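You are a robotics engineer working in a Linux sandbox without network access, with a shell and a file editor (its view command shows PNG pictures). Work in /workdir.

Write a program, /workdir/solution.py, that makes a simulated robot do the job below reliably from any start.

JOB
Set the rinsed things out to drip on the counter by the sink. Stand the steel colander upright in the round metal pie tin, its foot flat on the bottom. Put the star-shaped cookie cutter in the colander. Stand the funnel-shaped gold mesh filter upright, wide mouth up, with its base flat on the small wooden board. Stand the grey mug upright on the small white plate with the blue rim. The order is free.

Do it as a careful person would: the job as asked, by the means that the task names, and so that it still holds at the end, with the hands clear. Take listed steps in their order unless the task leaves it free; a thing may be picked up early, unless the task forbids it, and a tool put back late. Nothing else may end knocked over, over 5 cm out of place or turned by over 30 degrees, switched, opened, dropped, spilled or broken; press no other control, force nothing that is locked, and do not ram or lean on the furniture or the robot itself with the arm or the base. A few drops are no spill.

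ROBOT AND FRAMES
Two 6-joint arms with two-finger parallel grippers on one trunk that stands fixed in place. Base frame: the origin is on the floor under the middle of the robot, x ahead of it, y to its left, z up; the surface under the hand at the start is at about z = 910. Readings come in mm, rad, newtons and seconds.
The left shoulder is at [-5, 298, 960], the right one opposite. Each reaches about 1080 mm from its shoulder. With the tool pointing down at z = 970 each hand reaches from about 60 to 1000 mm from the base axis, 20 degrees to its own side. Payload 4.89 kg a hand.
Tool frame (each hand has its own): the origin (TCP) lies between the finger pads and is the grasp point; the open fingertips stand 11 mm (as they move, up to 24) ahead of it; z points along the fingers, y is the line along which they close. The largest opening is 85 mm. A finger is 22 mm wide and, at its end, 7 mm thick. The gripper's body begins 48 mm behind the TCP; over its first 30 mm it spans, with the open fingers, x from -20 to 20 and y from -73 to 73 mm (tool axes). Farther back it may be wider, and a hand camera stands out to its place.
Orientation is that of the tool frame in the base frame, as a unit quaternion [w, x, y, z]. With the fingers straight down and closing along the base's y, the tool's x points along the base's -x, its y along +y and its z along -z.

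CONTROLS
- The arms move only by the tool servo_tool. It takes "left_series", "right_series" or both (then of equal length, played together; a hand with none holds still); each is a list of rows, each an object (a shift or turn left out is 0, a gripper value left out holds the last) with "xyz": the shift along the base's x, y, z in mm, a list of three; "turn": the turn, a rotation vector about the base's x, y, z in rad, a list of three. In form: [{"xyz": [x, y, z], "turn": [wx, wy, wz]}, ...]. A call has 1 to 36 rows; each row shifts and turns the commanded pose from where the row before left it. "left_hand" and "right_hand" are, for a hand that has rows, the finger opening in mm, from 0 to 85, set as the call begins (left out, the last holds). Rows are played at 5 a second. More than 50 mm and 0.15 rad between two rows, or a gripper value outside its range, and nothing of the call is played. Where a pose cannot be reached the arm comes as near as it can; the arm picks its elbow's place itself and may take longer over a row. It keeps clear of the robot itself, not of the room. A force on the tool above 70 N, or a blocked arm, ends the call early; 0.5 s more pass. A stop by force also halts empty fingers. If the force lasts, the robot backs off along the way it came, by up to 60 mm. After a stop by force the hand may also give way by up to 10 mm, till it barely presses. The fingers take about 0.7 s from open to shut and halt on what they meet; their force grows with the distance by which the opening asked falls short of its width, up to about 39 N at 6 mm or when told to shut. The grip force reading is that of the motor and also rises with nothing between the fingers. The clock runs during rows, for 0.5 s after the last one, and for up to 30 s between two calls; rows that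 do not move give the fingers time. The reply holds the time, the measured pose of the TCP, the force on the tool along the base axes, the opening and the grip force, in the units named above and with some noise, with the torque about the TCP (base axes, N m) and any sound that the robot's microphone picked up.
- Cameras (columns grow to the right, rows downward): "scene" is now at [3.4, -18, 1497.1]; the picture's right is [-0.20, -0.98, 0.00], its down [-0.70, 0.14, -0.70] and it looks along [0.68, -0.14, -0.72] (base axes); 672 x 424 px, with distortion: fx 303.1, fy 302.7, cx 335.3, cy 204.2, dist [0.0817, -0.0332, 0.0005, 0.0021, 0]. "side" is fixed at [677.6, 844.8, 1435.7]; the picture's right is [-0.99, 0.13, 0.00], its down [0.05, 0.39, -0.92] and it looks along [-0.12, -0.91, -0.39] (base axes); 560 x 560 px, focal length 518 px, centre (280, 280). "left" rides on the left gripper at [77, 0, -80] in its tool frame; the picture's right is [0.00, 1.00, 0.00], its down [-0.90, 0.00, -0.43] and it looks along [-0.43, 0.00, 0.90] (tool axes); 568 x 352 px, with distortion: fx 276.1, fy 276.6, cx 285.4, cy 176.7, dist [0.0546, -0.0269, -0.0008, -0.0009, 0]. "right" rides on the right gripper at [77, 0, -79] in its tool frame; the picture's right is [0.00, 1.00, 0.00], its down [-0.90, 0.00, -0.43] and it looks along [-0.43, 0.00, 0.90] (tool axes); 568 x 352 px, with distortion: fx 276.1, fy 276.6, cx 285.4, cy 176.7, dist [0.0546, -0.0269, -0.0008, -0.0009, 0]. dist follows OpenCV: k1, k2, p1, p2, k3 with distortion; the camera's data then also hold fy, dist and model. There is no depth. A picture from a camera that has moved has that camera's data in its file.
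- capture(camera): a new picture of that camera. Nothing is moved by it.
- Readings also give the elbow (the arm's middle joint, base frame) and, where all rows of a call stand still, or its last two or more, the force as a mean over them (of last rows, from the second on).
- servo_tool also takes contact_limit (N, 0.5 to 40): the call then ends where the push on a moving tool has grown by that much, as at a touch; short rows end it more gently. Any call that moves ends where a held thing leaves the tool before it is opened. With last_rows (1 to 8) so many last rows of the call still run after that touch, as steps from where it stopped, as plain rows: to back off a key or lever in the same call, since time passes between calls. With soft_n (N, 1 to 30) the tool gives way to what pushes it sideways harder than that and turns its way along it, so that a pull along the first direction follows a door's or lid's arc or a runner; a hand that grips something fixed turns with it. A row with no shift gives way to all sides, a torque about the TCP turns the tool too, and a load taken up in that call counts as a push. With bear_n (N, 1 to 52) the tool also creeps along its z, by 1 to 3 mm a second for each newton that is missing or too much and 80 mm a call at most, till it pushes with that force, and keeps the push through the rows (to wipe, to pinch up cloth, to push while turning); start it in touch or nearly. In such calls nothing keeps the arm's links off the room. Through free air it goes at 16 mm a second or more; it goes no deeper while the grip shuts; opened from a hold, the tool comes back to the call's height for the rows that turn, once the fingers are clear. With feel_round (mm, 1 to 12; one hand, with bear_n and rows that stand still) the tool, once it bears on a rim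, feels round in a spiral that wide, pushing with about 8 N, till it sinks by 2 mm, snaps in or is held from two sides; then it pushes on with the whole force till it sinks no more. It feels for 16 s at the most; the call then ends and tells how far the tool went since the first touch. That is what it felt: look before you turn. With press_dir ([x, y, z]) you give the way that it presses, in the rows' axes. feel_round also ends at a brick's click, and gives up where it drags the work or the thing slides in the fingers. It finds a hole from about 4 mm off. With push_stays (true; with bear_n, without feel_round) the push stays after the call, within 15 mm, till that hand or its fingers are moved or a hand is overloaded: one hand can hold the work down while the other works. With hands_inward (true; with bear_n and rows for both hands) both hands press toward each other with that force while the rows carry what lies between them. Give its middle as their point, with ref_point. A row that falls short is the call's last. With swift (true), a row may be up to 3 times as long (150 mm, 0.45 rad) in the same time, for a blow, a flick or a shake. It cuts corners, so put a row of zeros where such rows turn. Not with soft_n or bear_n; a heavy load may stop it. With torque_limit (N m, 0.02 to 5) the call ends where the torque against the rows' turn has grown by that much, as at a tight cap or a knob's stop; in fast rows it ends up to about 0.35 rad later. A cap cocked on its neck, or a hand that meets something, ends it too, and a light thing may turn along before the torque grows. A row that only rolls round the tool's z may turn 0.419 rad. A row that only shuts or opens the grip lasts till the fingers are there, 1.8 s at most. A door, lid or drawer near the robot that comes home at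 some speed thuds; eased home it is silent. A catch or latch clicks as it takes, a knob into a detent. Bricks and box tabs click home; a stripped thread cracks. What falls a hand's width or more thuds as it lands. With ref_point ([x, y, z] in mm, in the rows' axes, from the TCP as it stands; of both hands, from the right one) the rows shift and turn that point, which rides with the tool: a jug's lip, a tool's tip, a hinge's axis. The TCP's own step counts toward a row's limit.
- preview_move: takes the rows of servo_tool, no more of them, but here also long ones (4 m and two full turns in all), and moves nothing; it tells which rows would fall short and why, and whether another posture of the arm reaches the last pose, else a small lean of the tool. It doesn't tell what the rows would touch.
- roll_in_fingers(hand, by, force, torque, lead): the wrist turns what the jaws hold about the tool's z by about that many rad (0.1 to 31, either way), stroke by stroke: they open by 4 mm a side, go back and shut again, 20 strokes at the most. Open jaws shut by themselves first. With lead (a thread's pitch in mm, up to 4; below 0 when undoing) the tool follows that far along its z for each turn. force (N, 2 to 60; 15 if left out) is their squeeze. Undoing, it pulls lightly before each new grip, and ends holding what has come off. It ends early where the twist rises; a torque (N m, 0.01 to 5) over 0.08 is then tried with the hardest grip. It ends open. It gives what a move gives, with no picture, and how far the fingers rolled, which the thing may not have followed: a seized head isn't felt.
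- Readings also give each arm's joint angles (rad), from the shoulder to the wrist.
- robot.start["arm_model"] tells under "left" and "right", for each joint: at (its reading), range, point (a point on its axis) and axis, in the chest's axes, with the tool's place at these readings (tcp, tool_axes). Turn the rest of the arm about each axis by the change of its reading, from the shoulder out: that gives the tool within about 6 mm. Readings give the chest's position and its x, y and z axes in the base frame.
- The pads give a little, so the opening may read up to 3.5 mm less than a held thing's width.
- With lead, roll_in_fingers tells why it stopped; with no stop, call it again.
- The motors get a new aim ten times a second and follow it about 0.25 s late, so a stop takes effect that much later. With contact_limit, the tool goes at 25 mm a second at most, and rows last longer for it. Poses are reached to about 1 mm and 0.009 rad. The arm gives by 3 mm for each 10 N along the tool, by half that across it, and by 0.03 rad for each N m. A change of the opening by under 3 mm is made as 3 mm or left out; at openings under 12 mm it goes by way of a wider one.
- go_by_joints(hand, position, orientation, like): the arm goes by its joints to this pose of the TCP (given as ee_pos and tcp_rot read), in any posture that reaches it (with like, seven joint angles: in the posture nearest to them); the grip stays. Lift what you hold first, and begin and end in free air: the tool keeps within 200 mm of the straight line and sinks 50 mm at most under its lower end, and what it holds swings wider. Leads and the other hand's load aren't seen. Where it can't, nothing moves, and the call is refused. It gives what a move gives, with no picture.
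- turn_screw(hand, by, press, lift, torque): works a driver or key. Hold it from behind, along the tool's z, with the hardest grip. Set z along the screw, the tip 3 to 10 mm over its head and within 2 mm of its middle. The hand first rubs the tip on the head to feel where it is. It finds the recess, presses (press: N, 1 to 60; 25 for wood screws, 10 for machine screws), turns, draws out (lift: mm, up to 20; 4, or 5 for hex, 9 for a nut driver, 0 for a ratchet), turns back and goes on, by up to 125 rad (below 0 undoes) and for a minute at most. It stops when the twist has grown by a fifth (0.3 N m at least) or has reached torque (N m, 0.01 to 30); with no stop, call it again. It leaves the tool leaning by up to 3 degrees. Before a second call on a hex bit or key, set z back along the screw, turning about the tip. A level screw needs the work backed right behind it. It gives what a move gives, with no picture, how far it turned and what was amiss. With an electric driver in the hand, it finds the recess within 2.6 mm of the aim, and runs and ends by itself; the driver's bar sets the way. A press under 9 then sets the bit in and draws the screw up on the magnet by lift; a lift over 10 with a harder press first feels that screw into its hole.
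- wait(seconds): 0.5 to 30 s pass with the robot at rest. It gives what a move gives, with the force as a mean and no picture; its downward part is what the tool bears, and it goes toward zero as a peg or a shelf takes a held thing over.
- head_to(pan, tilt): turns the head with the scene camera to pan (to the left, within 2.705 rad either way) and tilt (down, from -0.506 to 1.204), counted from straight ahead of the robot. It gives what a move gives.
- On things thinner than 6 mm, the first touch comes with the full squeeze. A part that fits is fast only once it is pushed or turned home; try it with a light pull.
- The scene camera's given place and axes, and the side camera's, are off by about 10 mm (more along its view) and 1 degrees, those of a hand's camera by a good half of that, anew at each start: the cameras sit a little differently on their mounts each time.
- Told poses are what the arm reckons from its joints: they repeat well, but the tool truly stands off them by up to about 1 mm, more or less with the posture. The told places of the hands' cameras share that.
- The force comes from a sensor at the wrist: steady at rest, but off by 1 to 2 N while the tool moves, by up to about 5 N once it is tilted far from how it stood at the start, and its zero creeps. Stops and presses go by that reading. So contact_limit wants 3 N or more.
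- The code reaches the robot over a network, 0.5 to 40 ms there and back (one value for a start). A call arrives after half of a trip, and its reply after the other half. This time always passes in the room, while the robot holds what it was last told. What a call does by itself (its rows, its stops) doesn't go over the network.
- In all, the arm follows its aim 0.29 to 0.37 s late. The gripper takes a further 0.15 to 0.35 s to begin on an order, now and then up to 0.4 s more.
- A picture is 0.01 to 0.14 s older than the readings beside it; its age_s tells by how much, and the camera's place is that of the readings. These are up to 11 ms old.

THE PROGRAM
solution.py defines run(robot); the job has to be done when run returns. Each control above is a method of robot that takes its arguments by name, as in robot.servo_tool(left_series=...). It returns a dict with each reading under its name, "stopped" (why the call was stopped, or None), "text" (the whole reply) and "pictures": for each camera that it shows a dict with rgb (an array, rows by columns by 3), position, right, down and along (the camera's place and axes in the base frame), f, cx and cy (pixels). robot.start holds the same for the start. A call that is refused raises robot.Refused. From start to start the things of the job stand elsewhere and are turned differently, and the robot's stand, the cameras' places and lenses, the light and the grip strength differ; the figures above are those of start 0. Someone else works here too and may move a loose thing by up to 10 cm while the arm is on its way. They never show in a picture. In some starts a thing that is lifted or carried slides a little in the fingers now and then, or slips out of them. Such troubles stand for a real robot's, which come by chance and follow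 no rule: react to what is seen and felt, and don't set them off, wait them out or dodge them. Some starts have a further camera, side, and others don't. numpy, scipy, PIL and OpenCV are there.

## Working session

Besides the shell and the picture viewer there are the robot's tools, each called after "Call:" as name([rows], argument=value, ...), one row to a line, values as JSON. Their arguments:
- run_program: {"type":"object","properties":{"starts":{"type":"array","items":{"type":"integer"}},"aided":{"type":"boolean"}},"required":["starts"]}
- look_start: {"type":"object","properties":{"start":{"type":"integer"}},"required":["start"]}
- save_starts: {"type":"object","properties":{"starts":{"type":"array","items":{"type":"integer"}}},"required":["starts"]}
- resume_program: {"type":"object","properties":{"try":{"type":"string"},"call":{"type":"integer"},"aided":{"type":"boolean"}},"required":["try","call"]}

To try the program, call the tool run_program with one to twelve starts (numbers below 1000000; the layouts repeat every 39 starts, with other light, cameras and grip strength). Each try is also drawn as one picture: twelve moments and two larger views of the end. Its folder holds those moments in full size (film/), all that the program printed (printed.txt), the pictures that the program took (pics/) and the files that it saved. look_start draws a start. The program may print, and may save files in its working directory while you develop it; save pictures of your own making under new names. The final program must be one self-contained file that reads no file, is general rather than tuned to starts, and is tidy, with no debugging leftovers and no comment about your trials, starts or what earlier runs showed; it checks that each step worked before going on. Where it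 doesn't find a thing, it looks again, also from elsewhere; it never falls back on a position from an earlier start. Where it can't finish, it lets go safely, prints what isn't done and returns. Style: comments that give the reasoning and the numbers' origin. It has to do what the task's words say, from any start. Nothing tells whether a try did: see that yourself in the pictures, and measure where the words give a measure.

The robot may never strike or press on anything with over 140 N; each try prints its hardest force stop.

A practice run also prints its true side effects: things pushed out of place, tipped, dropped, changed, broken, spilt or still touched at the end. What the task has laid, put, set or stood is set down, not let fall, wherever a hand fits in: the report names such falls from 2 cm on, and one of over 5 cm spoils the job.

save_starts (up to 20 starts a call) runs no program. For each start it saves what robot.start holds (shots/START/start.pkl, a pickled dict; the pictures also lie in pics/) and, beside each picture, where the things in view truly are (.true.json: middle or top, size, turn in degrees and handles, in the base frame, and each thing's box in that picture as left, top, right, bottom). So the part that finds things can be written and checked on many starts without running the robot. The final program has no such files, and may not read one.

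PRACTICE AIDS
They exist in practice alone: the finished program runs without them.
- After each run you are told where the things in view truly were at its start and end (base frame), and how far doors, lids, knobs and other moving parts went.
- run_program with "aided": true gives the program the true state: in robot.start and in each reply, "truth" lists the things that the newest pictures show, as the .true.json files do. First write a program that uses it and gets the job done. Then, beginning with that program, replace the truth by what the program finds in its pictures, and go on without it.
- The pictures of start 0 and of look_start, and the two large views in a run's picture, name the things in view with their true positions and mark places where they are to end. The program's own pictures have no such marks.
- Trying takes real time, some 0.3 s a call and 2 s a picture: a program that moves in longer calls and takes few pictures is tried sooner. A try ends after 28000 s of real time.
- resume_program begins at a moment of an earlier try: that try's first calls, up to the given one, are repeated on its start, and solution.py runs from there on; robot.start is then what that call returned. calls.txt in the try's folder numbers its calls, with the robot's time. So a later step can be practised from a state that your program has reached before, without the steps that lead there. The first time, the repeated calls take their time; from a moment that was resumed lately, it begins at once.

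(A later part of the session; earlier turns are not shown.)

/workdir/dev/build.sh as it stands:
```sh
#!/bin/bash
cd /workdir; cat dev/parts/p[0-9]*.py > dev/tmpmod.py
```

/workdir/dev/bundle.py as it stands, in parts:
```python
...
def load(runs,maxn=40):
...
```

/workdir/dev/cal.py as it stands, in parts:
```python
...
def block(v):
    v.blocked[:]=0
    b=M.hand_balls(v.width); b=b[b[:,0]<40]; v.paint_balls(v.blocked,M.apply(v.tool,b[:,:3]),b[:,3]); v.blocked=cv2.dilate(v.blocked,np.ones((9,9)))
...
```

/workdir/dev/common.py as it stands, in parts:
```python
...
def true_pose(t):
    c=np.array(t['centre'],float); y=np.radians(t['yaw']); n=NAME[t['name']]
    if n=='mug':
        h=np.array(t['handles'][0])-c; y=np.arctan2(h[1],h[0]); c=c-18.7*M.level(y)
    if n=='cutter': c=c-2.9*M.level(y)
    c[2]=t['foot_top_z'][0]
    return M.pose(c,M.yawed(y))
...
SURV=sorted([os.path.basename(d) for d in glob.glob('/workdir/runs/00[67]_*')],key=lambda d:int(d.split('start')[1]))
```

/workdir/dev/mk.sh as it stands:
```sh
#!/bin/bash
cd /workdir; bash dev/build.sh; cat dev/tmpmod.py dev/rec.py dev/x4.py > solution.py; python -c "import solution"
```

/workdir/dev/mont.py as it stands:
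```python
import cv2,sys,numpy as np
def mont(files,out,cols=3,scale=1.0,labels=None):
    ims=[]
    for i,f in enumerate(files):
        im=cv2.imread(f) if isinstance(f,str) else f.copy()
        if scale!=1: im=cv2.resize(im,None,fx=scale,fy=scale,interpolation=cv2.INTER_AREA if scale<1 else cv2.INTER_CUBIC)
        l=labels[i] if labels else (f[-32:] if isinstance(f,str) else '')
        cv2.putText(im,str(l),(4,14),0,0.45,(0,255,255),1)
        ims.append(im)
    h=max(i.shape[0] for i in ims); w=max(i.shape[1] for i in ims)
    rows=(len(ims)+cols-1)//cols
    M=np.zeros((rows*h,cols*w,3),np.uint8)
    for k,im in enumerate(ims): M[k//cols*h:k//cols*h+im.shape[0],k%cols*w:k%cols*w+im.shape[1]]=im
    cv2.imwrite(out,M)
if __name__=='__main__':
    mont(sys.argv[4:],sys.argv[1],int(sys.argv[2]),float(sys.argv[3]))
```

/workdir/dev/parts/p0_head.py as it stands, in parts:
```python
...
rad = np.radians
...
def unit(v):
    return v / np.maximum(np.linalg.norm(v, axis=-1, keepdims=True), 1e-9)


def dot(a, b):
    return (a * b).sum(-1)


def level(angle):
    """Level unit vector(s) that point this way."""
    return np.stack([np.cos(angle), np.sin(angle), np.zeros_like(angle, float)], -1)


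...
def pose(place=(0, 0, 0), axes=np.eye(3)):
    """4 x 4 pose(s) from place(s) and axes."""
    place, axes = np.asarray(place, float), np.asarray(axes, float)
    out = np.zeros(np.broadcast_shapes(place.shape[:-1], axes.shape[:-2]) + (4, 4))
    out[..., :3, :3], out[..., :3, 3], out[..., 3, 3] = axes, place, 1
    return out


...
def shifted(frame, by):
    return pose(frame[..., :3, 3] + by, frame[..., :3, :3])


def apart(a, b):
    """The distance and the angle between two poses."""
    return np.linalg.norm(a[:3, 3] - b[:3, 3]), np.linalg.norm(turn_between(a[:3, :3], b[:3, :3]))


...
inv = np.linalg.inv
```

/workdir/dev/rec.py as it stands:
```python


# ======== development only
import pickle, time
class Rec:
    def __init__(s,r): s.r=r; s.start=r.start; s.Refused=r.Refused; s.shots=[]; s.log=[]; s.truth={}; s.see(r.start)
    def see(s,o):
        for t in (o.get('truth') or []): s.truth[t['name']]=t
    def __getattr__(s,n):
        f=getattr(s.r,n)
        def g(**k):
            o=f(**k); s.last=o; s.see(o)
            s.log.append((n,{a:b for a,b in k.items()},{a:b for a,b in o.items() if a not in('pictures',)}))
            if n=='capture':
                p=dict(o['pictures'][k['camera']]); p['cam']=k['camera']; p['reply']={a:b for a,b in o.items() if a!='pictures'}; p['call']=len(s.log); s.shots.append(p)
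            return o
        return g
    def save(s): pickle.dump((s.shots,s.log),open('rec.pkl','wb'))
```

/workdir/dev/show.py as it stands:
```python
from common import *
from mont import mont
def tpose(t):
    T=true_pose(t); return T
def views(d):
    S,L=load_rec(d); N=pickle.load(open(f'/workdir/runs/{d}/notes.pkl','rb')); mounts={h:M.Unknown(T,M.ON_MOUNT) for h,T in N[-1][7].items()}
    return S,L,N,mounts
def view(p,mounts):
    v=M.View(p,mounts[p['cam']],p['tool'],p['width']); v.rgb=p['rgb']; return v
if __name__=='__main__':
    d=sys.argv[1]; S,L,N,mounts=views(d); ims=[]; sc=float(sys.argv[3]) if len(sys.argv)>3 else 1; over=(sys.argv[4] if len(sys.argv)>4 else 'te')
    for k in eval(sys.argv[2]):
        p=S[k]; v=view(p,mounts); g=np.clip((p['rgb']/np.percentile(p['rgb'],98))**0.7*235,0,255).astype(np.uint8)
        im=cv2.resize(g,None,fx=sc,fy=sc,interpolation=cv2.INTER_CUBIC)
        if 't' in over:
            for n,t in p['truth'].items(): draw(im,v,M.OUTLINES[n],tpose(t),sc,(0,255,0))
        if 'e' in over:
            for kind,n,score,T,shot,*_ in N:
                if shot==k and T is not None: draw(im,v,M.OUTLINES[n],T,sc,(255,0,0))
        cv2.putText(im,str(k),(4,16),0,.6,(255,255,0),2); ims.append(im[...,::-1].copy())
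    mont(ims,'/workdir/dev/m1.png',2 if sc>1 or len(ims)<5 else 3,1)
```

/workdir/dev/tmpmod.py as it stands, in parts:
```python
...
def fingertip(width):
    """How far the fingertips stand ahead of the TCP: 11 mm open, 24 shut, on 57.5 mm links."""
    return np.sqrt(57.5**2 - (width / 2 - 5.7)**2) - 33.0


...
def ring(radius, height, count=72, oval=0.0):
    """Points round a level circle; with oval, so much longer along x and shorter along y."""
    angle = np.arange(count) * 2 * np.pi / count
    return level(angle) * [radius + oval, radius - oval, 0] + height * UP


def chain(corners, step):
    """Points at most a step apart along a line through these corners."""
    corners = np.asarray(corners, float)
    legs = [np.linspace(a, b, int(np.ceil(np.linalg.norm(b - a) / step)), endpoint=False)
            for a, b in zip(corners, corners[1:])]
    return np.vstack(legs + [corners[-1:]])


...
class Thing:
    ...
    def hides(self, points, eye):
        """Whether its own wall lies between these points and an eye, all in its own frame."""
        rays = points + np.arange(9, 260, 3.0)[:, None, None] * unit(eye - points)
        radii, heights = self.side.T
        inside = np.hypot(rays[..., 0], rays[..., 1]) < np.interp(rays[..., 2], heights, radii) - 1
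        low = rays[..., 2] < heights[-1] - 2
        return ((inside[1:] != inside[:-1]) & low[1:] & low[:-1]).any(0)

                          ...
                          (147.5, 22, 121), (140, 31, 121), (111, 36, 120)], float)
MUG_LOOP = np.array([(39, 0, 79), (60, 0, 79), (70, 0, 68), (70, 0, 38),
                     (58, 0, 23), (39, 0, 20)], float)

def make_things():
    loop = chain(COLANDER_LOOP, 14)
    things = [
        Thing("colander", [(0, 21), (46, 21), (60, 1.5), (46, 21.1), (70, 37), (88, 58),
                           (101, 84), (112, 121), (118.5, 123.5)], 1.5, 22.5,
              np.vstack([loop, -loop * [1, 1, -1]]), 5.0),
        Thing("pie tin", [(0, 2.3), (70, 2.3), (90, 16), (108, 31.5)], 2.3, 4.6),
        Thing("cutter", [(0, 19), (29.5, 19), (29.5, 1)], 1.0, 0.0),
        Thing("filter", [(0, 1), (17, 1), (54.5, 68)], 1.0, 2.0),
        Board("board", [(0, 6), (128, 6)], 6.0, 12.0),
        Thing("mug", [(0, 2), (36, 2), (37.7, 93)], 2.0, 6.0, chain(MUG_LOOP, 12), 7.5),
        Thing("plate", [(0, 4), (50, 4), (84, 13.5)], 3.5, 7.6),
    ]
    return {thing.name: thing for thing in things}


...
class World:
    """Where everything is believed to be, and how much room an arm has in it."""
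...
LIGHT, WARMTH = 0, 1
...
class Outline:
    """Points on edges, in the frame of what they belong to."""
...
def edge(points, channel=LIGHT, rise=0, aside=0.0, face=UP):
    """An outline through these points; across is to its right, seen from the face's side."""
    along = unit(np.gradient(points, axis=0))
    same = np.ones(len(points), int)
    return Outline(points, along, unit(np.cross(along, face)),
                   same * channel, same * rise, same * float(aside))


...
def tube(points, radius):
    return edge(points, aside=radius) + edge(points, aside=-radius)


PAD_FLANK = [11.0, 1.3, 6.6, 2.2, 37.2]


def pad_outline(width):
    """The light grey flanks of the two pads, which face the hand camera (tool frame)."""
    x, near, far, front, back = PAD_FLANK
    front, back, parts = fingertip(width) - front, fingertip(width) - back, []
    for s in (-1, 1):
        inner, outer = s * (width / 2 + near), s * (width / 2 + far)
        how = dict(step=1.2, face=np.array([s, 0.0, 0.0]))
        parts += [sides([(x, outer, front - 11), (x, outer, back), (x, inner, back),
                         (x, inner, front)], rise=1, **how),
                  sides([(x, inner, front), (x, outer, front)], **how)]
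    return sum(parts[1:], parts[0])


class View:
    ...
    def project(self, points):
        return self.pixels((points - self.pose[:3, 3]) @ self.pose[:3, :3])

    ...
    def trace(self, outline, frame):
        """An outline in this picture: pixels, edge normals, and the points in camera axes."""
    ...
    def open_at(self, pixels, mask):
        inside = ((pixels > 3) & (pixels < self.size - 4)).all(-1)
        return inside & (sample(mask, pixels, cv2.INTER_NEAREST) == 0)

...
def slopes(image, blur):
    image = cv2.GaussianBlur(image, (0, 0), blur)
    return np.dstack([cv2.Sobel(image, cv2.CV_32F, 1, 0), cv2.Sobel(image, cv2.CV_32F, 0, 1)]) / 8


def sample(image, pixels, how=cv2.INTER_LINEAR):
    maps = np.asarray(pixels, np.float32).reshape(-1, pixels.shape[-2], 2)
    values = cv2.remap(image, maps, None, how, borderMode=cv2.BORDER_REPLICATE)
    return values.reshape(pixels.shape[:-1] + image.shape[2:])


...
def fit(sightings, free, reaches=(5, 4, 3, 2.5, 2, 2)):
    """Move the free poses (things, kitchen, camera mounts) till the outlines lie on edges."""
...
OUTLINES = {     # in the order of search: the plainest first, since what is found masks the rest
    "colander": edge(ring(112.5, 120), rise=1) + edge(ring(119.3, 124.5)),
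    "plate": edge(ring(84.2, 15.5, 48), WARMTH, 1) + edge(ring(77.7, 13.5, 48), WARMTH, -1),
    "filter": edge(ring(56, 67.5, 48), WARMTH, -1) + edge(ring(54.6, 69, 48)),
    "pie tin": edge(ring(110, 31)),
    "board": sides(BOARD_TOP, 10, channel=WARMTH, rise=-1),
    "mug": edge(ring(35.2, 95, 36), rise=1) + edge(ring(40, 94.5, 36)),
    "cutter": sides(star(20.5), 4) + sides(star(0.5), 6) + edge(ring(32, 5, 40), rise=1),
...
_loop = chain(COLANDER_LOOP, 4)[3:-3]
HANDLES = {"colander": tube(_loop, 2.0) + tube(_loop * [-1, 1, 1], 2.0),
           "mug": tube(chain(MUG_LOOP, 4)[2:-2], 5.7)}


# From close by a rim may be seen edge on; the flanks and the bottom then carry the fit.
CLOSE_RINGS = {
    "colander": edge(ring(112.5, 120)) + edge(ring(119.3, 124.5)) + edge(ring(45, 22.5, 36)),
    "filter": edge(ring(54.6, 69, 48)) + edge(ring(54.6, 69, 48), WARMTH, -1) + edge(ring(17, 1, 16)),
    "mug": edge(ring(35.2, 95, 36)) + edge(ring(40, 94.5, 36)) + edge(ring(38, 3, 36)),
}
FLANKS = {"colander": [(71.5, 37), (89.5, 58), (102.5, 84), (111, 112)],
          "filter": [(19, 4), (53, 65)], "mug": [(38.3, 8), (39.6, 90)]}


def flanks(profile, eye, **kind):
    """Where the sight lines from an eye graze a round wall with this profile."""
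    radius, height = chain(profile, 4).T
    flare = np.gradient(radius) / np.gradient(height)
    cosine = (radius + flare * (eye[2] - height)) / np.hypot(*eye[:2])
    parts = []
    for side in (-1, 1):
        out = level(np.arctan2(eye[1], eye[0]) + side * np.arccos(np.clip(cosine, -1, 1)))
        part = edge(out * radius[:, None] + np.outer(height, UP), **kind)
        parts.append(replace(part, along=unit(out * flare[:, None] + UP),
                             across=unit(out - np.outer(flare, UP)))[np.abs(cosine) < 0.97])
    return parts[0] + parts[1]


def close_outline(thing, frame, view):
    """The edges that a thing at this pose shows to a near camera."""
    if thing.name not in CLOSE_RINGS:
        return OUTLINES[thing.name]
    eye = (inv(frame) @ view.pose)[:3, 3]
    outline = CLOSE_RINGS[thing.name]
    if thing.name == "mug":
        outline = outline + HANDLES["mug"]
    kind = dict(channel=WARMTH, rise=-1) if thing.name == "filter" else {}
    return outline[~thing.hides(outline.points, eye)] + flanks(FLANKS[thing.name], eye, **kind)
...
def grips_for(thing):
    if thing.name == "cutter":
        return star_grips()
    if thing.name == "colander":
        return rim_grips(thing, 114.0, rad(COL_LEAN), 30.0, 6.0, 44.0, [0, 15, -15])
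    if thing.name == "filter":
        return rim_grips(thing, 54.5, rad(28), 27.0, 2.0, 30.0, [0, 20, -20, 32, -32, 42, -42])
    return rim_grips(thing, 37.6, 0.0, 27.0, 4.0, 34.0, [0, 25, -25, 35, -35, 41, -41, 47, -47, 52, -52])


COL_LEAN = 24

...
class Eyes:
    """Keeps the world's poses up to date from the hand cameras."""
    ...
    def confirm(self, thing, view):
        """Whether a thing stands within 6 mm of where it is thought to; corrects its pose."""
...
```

View /workdir/dev/m1.png

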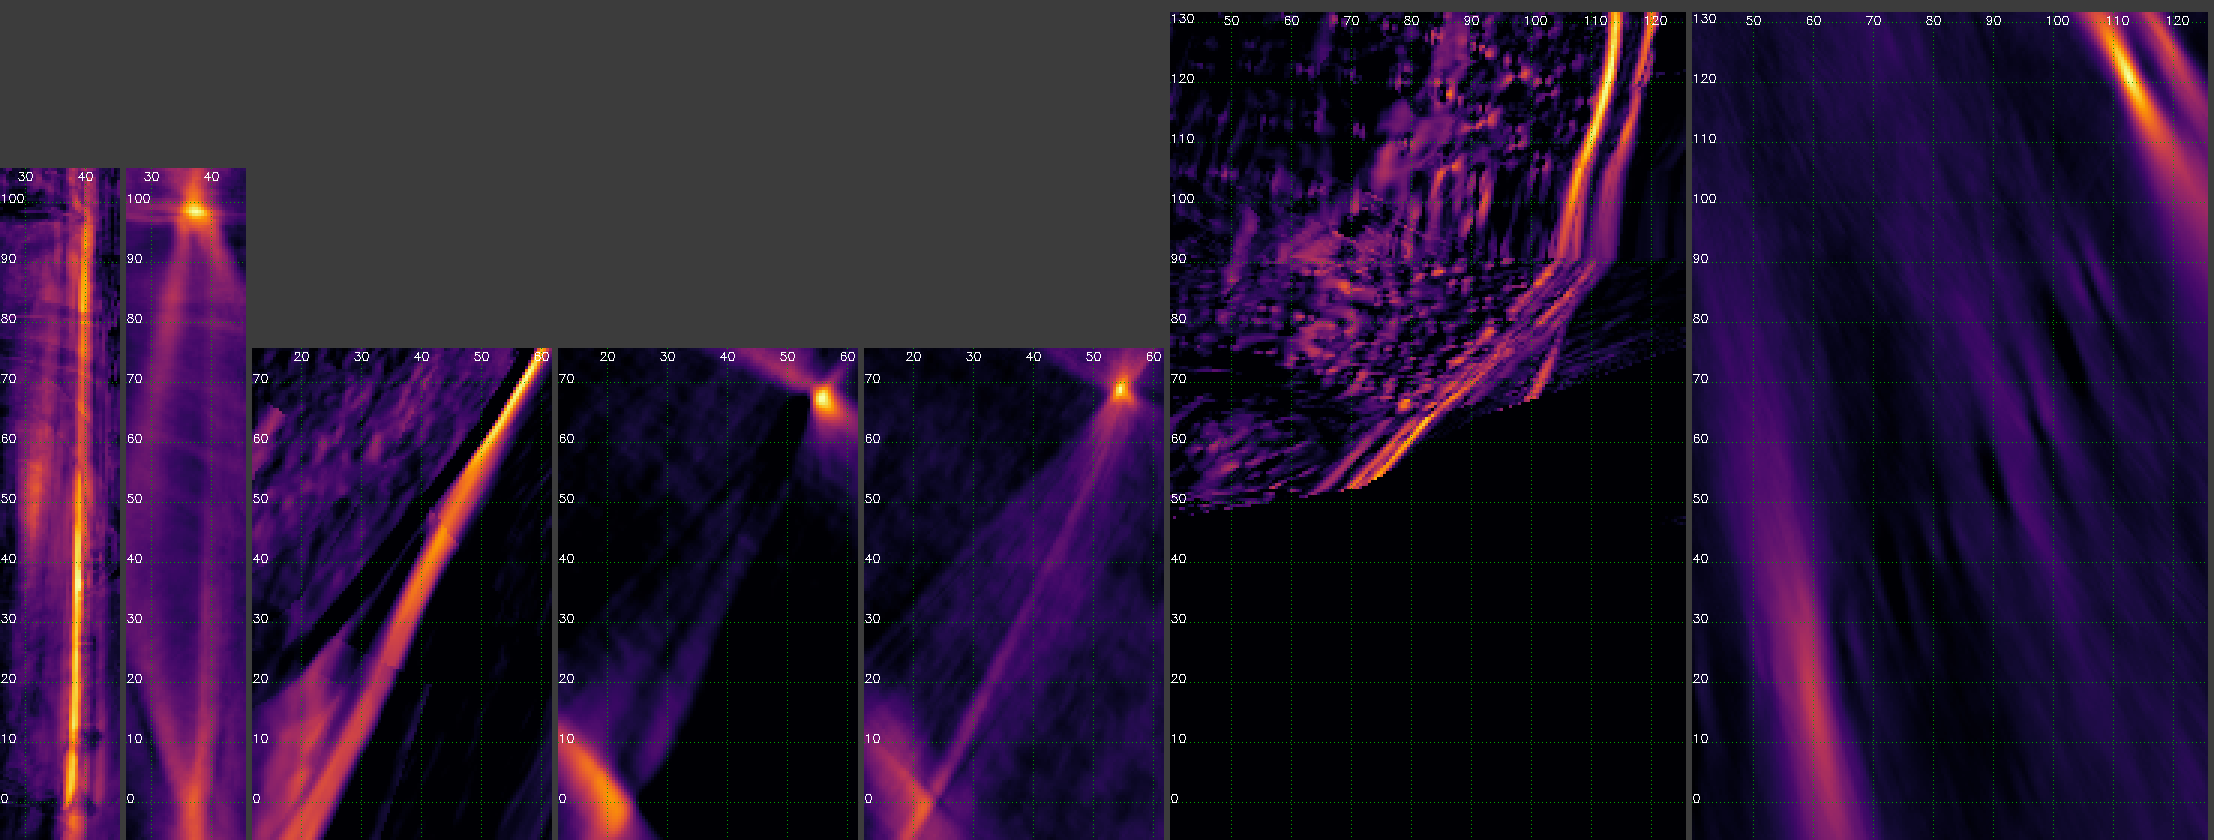

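```bash
cd /workdir && cat > dev/t_dbg.py <<'EOF'
from show import *
d='008_start0'; S,L,N,mounts=views(d); ims=[]
for h,T in pickle.load(open(f'/workdir/dev/cache/b{d}.pkl','rb')).items(): mounts[h].pose=T
for k in (11,12,16,17,28,47):
    p=S[k]; v=view(p,mounts); T=true_pose(p['truth']['colander'])
    x,y=np.meshgrid(np.arange(-80,80,.33),np.arange(-80,80,.33)); P=np.dstack([x,y,0*x+22.])+T[:3,3]
    g=np.clip((p['rgb']/np.percentile(p['rgb'],98))**0.6*235,0,255).astype(np.uint8)
    im=M.sample(g,v.project(P),cv2.INTER_CUBIC)
    for r in (50,55,60):
        for a in np.arange(0,6.28,.4): cv2.circle(im,(int((80+r*np.cos(a))/.33),int((80+r*np.sin(a))/.33)),1,(0,255,0),-1)
    print(k,(v.pose[:3,3]-T[:3,3])); ims.append(im[...,::-1].copy())
mont(ims,'/workdir/dev/m1.png',3,1)
EOF
python dev/t_dbg.py
```

```text
11 [  9.5 -19.9 286.2]
12 [  8.3 -22.  170.7]
16 [-182.1   55.3  249.1]
17 [-169.8   37.4  203.9]
28 [ -7.6  -9.  359.6]
47 [-166.9   42.   204.3]
```

View /workdir/dev/m1.png

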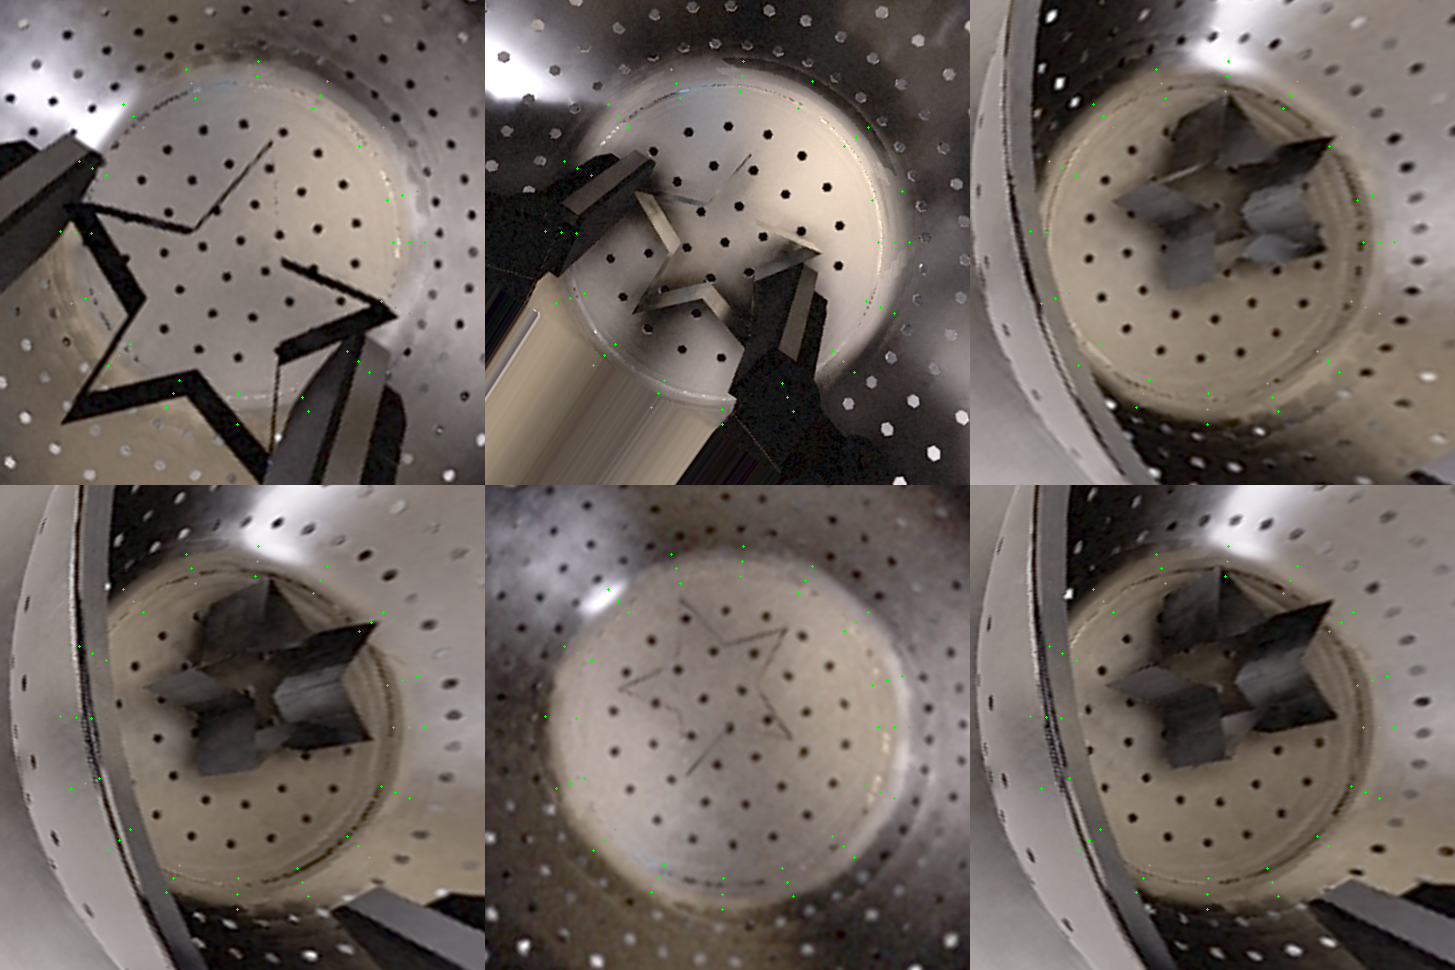

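```bash
cd /workdir && cat > dev/ed.py <<'EOF'
def sub(f,a,b,n=1):
    f='/workdir/dev/parts/'+f+'.py'; s=open(f).read(); assert a in s,(f,a); open(f,'w').write(s.replace(a,b) if n==0 else s.replace(a,b,n))
def cut(f,a,b,new):
    f='/workdir/dev/parts/'+f+'.py'; s=open(f).read(); i=s.index(a); j=s.index(b,i+1) if b else len(s); open(f,'w').write(s[:i]+new+s[j:])
EOF
cd dev && python - <<'EOF'
from ed import *
cut('p4_find','CLOSE_RINGS = {','def flanks','''CLOSE_RINGS = {
    "colander": edge(ring(112.7, 121, 90)) + edge(ring(119.3, 125.5, 90)) + edge(ring(54.3, 20, 48)),
    "filter": (edge(ring(54.5, 69, 48)) + edge(ring(55.9, 67.2, 48), WARMTH, -1)
               + edge(ring(22.8, 0, 24), WARMTH, -1)),
    "mug": tube(ring(37.6, 96.2, 40), 2.4) + edge(ring(37.2, 0.5, 36)),
}
FLANKS = {"filter": ([(24.5, 3), (54.3, 65)], dict(channel=WARMTH, rise=-1)),
          "mug": ([(38.1, 8), (40.0, 92)], {})}


''')
sub('p4_find','def flanks(profile, eye, **kind):','def flanks(eye, profile, kind):')
cut('p4_find','    outline = CLOSE_RINGS[thing.name]\n',None,'''    outline = CLOSE_RINGS[thing.name]
    outline = outline[~thing.hides(outline.points, eye)]
    return outline + flanks(eye, *FLANKS[thing.name]) if thing.name in FLANKS else outline
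''')
sub('p4_find','edge(ring(35.2, 95, 36), rise=1) + edge(ring(40, 94.5, 36))','edge(ring(35.2, 97, 36), rise=1) + edge(ring(40, 96.5, 36))')
sub('p4_find','edge(ring(112.5, 120), rise=1) + edge(ring(119.3, 124.5))','edge(ring(112.6, 120.8), rise=1) + edge(ring(119.3, 125.3))')
sub('p4_find','edge(ring(110, 31))','edge(ring(109.6, 31.7))')
sub('p4_find','edge(ring(84.2, 15.5, 48), WARMTH, 1) + edge(ring(77.7, 13.5, 48), WARMTH, -1)','edge(ring(84.1, 16.1, 48), WARMTH, 1) + edge(ring(78.2, 14.1, 48), WARMTH, -1)')
sub('p2_world','[(0, 1), (17, 1), (54.5, 68)]','[(0, 1), (22, 1), (54.5, 68)]')
sub('p2_world','''[(0, 21), (46, 21), (60, 1.5), (46, 21.1), (70, 37), (88, 58),
                           (101, 84), (112, 121), (118.5, 123.5)]''','''[(0, 21), (54, 21), (60, 1.5), (54, 21.1), (76, 37), (92, 58),
                           (103, 84), (113, 121), (118.5, 123.5)]''')
sub('p5_plan','54.5, rad(28)','54.8, rad(25.7)')
sub('p5_plan','COL_LEAN = 24','COL_LEAN = 20.5')
sub('p3_see','''PAD_FLANK = [11.0, 1.3, 6.6, 2.2, 37.2]


''','')
sub('p3_see','''    x, near, far, front, back = PAD_FLANK
    front, back, parts = fingertip(width) - front, fingertip(width) - back, []
''','''    x, front, back, parts = 11.0, fingertip(width) - 2.9, fingertip(width) - 37.9, []
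''')
sub('p3_see','s * (width / 2 + near), s * (width / 2 + far)','s * (width / 2 + 1.3), s * (width / 2 + 6.6)')
EOF
cd .. && bash dev/mk.sh && cat > dev/t_conf.py <<'EOF'
# replay confirm/load on recorded pictures, from the true pose (and from false poses)
from show import *
from cal import block
rng=np.random.default_rng(0)
def setup(p,mounts,note):
    w=M.World(); w.kitchen=note[8]
    for n,T in note[6].items(): w.things[n].pose=T
    v=view(p,mounts); block(v); e=M.Eyes(None,w); return w,v,e
if __name__=='__main__':
  for d in eval(sys.argv[1]):
    S,L,N,mounts=views(d); seen=[]
    for note in N:
        kind,n,score,T,k=note[:5]; p=S[k]
        if kind!='confirm' or n not in p['truth'] or (len(sys.argv)>2 and n not in sys.argv[2]): continue
        if any(M.apart(p['tool'],t)[0]<8 and n==m for t,m in seen): continue
        seen.append((p['tool'],n))
        w,v,e=setup(p,mounts,note); th=w.things[n]; T0=true_pose(p['truth'][n]); res=[]; e.note=lambda kind,thing,s,T: res.append((s,T))
        th.pose=M.shifted(T0,[1.5,-1.5,0]); e.confirm(th,v)
        for i in range(12):
            th.pose=M.shifted(T0,M.level(i*.52+.2)*(16,25,50)[i%3]); e.confirm(th,v)
        print(d,k,n,f'{res[0][0]:.2f} err',(res[0][1]-T0)[:3,3],'false',[round(float(max(r[0] for r in res[1+j::3])),2) for j in range(3)])
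EOF
python dev/t_conf.py "['008_start0']"
```

```text
008_start0 8 cutter 2.41 err [-1.7 -0.8 -0. ] false [1.23, 0.89, 0.08]
008_start0 9 cutter 2.20 err [-1.4 -0.2 -0.1] false [1.41, 0.92, 0.0]
008_start0 11 colander 1.51 err [-1.9 -0.7 -0.3] false [0.69, 0.47, 0.25]
008_start0 12 colander 0.66 err [ 3.  -1.1  0.5] false [0.39, 0.22, 0.15]
008_start0 16 colander 1.45 err [-1.6  0.1 -0.1] false [0.99, 0.54, 0.31]
008_start0 17 colander 1.27 err [-1.7  0.4  0. ] false [0.76, 0.31, 0.22]
008_start0 19 filter 1.64 err [-1.9 -0.  -0.2] false [0.64, 0.51, 0.43]
008_start0 20 filter 1.70 err [-1.4  0.  -0.3] false [0.69, 0.47, 0.51]
008_start0 23 board 1.37 err [-0.9  0.7 -0.5] false [0.75, 0.54, 0.8]
008_start0 24 board 1.36 err [-0.9  0.5 -0.5] false [0.65, 0.59, 0.8]
008_start0 25 filter 1.54 err [-1.  -0.6 -0. ] false [0.72, 0.48, 0.26]
008_start0 26 mug 0.96 err [1.  1.6 0.2] false [0.65, 0.63, 0.8]
008_start0 27 mug 0.87 err [ 0.5  0.6 -0.3] false [0.47, 0.54, 0.59]
008_start0 68 colander 1.52 err [-1.4  0.   0.2] false [0.96, 0.54, 0.42]
```

```bash
cd /workdir/dev && python - <<'EOF'
from ed import *
cut('p4_find','# From close by a rim','def flanks','''# From close by a rim may be seen edge on; the flanks and the bottom then carry the fit.
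CLOSE_RINGS = {
    "colander": edge(ring(112.7, 121, 90)) + edge(ring(119.3, 125.5, 90)) + edge(ring(54.3, 20, 48)),
    "filter": (edge(ring(54.5, 69, 48)) + edge(ring(55.9, 67.2, 48), WARMTH, -1)
               + edge(ring(22.8, 0, 24), WARMTH, -1)),
    "mug": edge(ring(37.2, 0.5, 30)),
}


''')
sub('p4_find','def flanks(eye, profile, kind):','def flanks(eye, profile, **kind):')
cut('p4_find','def close_outline',None,'''def tube_flanks(eye, points, radius):
    """Where the sight lines from an eye graze a tube through these points."""
    middle = edge(points)
    out = unit(np.cross(middle.along, points - eye))
    return (replace(middle, points=points + radius * out, across=out)
            + replace(middle, points=points - radius * out, across=-out))


def close_outline(thing, frame, view):
    """The edges that a thing at this pose shows to a near camera."""
    if thing.name not in CLOSE_RINGS:
        return OUTLINES[thing.name]
    eye, outline = (inv(frame) @ view.pose)[:3, 3], CLOSE_RINGS[thing.name]
    if thing.name == "mug":
        lip = tube_flanks(eye, ring(37.6, 96.2, 48), 2.4)      # its underside is part of the wall
        outline = outline + lip[lip.across[:, 2] > -0.3] + tube_flanks(eye, MUG_HANDLE, 5.5)
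    outline = outline[~thing.hides(outline.points, eye)]
    if thing.name == "mug":
        return outline + flanks(eye, [(38.1, 8), (40.0, 92)])
    if thing.name == "filter":
        return outline + flanks(eye, [(24.5, 3), (54.3, 65)], channel=WARMTH, rise=-1)
    return outline
''')
sub('p4_find','HANDLES = {','MUG_HANDLE = chain(MUG_LOOP, 4)[2:-2]\nHANDLES = {')
sub('p4_find','tube(chain(MUG_LOOP, 4)[2:-2], 5.7)','tube(MUG_HANDLE, 5.7)')
EOF
cd .. && bash dev/mk.sh && cat > dev/t_dbg.py <<'EOF'
from bundle import *
D=load(['008_start0']+SURV)
for d,m,V in D:
    for h,T in pickle.load(open(f'/workdir/dev/cache/b{d}.pkl','rb')).items(): m[h].pose=T
# heat map of handle centre line in (x,z): both flanks supported
xs=np.arange(36,84,.5); zs=np.arange(8,98,.5); X,Z=np.meshgrid(xs,zs); P=np.dstack([X,0*X,Z]).reshape(-1,3); out=[]
for rad_ in (5.0,5.7):
  best=np.zeros(X.shape)
  for a in np.radians(np.arange(0,180,15)):
    H=np.zeros(X.shape); C=H+.2; al=np.tile([np.cos(a),0,np.sin(a)],(len(P),1))
    for d,m,V in D:
        for v in V:
            if 'mug' not in v.poses: continue
            T=v.poses['mug']; eye=(M.inv(T)@v.pose)[:3,3]; dist=np.linalg.norm(eye-[60,0,50])
            if dist>330: continue
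            wt=(170/max(dist,170))**3; n=M.unit(np.cross(al,P-eye))
            for s in (1,-1):
                o=M.Outline(P+s*rad_*n,al,s*n,np.zeros(len(P),int),np.zeros(len(P),int),np.zeros(len(P))); px,nm,_=v.trace(o,T); px=px.reshape(X.shape+(2,)); nm=nm.reshape(px.shape)
                ok=v.open_at(px,v.blocked); sl=M.sample(v.slopes[0],px); r=M.dot(sl,nm); t=M.dot(sl,sl); H+=wt*ok*np.sqrt(np.abs(r))*(2*r*r-t)/(t+1e-5); C+=wt*ok
    best=np.maximum(best,H/C)
  im=cv2.applyColorMap((best/best.max()*255).astype(np.uint8),cv2.COLORMAP_INFERNO); im=cv2.resize(im,None,fx=4,fy=4,interpolation=cv2.INTER_NEAREST)
  for p in M.MUG_HANDLE: cv2.circle(im,(int((p[0]-36)*8+2),int((p[2]-8)*8+2)),2,(0,255,0),-1)
  out.append(im[::-1])
cv2.imwrite('/workdir/dev/m1.png',np.hstack(out))
EOF
time python dev/t_dbg.py; python dev/t_conf.py "['008_start0']" mug
```

```text
008_start0 26 mug 1.33 err [ 0.5  0.7 -0.5] false [0.79, 0.8, 0.62]
008_start0 27 mug 0.93 err [ 2.9  2.3 -0.1] false [0.83, 0.82, 0.65]
real	0m9.878s
user	0m9.453s
sys	0m0.444s
```

View /workdir/dev/m1.png

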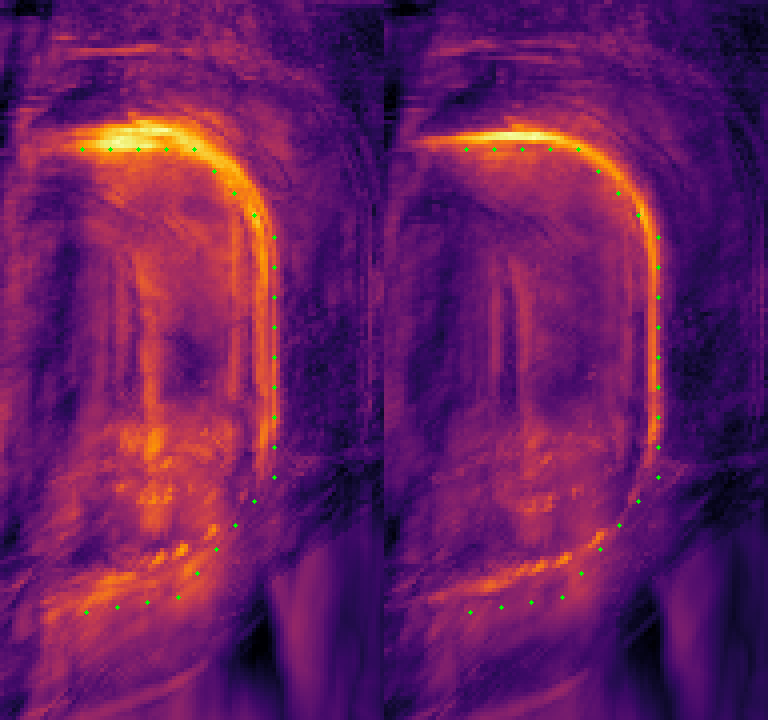

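```bash
cd /workdir/dev && python - <<'EOF'
from ed import *
cut('p2_world','MUG_LOOP =','\n\ndef make_things','''MUG_LOOP = np.array([(39, 0, 80.2), (54, 0, 81), (63, 0, 78.3), (69.4, 0, 69), (69.6, 0, 43),
                     (65.5, 0, 32.5), (57, 0, 27.5), (39, 0, 22.5)])
''')
sub('p4_find','MUG_HANDLE, 5.5)','MUG_HANDLE, 5.7)')
sub('p4_find','chain(MUG_LOOP, 4)[2:-2]','chain(MUG_LOOP, 5)[2:-2]')
sub('p2_world','chain(MUG_LOOP, 12), 7.5','chain(MUG_LOOP, 14), 7.5')
EOF
cd .. && bash dev/mk.sh && python dev/t_conf.py "['008_start0']" mug
```

```text
008_start0 26 mug 1.51 err [ 0.  -0.  -0.6] false [0.85, 0.8, 0.66]
008_start0 27 mug 1.23 err [ 0.5  0.6 -0.4] false [0.9, 0.72, 0.65]
```

Call:
run_program(starts=[0], aided=true)

```text
start 0: the program ran to its end; ended at 239 s after 124 calls; force stops 0; side effects: none; picture: runs/009_start0/film.png
truly, at the start (base frame, mm): mesh filter cone middle [720.0, -169.0, 945.0], turned -91.0 degrees; small board middle [754.0, -344.0, 916.0], turned 67.0 degrees; colander middle [445.0, -13.0, 972.0], turned 51.0 degrees; pie tin middle [490.0, -370.0, 927.0], turned -90.0 degrees; star cookie cutter middle [780.0, -504.0, 920.0], turned 143.0 degrees; grey mug middle [859.0, 283.0, 969.0], turned -103.0 degrees; side plate middle [792.0, 7.0, 918.0], turned -109.0 degrees
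truly, at the end (base frame, mm): mesh filter cone middle [754.0, -341.0, 957.0], turned -64.0 degrees; small board middle [754.0, -344.0, 916.0], turned 67.0 degrees; colander middle [492.0, -372.0, 976.0], turned 47.0 degrees; pie tin middle [490.0, -370.0, 927.0], turned -90.0 degrees; star cookie cutter middle [489.0, -372.0, 946.0], turned 140.0 degrees; grey mug middle [792.0, -10.0, 965.0], turned -99.0 degrees; side plate middle [792.0, 7.0, 918.0], turned -109.0 degrees; dishwasher dial middle [322.0, -385.0, 762.0], turned to -0.0 degrees (shut 0.0, open 210.0)
truly, parts that move: dishwasher dial turns from 0 (shut) to 210 (open) degrees: -0 at the start, -0 to -0 on the way, -0 at the end; faucet spout turns from 0 (shut) to 95 (open) degrees: 0 at the start, 0 to 0 on the way, 0 at the end; cold tap turns from 0 (shut) to 80 (open) degrees: 0 at the start, 0 to 0 on the way, 0 at the end; hot tap turns from 0 (shut) to 80 (open) degrees: 0 at the start, 0 to 0 on the way, 0 at the end; sink light switch turns from -18 (shut) to 18 (open) degrees: -18 at the start, -18 to -18 on the way, -18 at the end; disposal switch turns from -18 (shut) to 18 (open) degrees: -18 at the start, -18 to -18 on the way, -18 at the end; dishwasher start button slides from 0 (shut) to 2 (open) mm: -0 at the start, -0 to -0 on the way, -0 at the end; microwave door turns from 0 (shut) to 100 (open) degrees: 0 at the start, 0 to 0 on the way, 0 at the end
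cutter: the cutter is not seen where it should be
```

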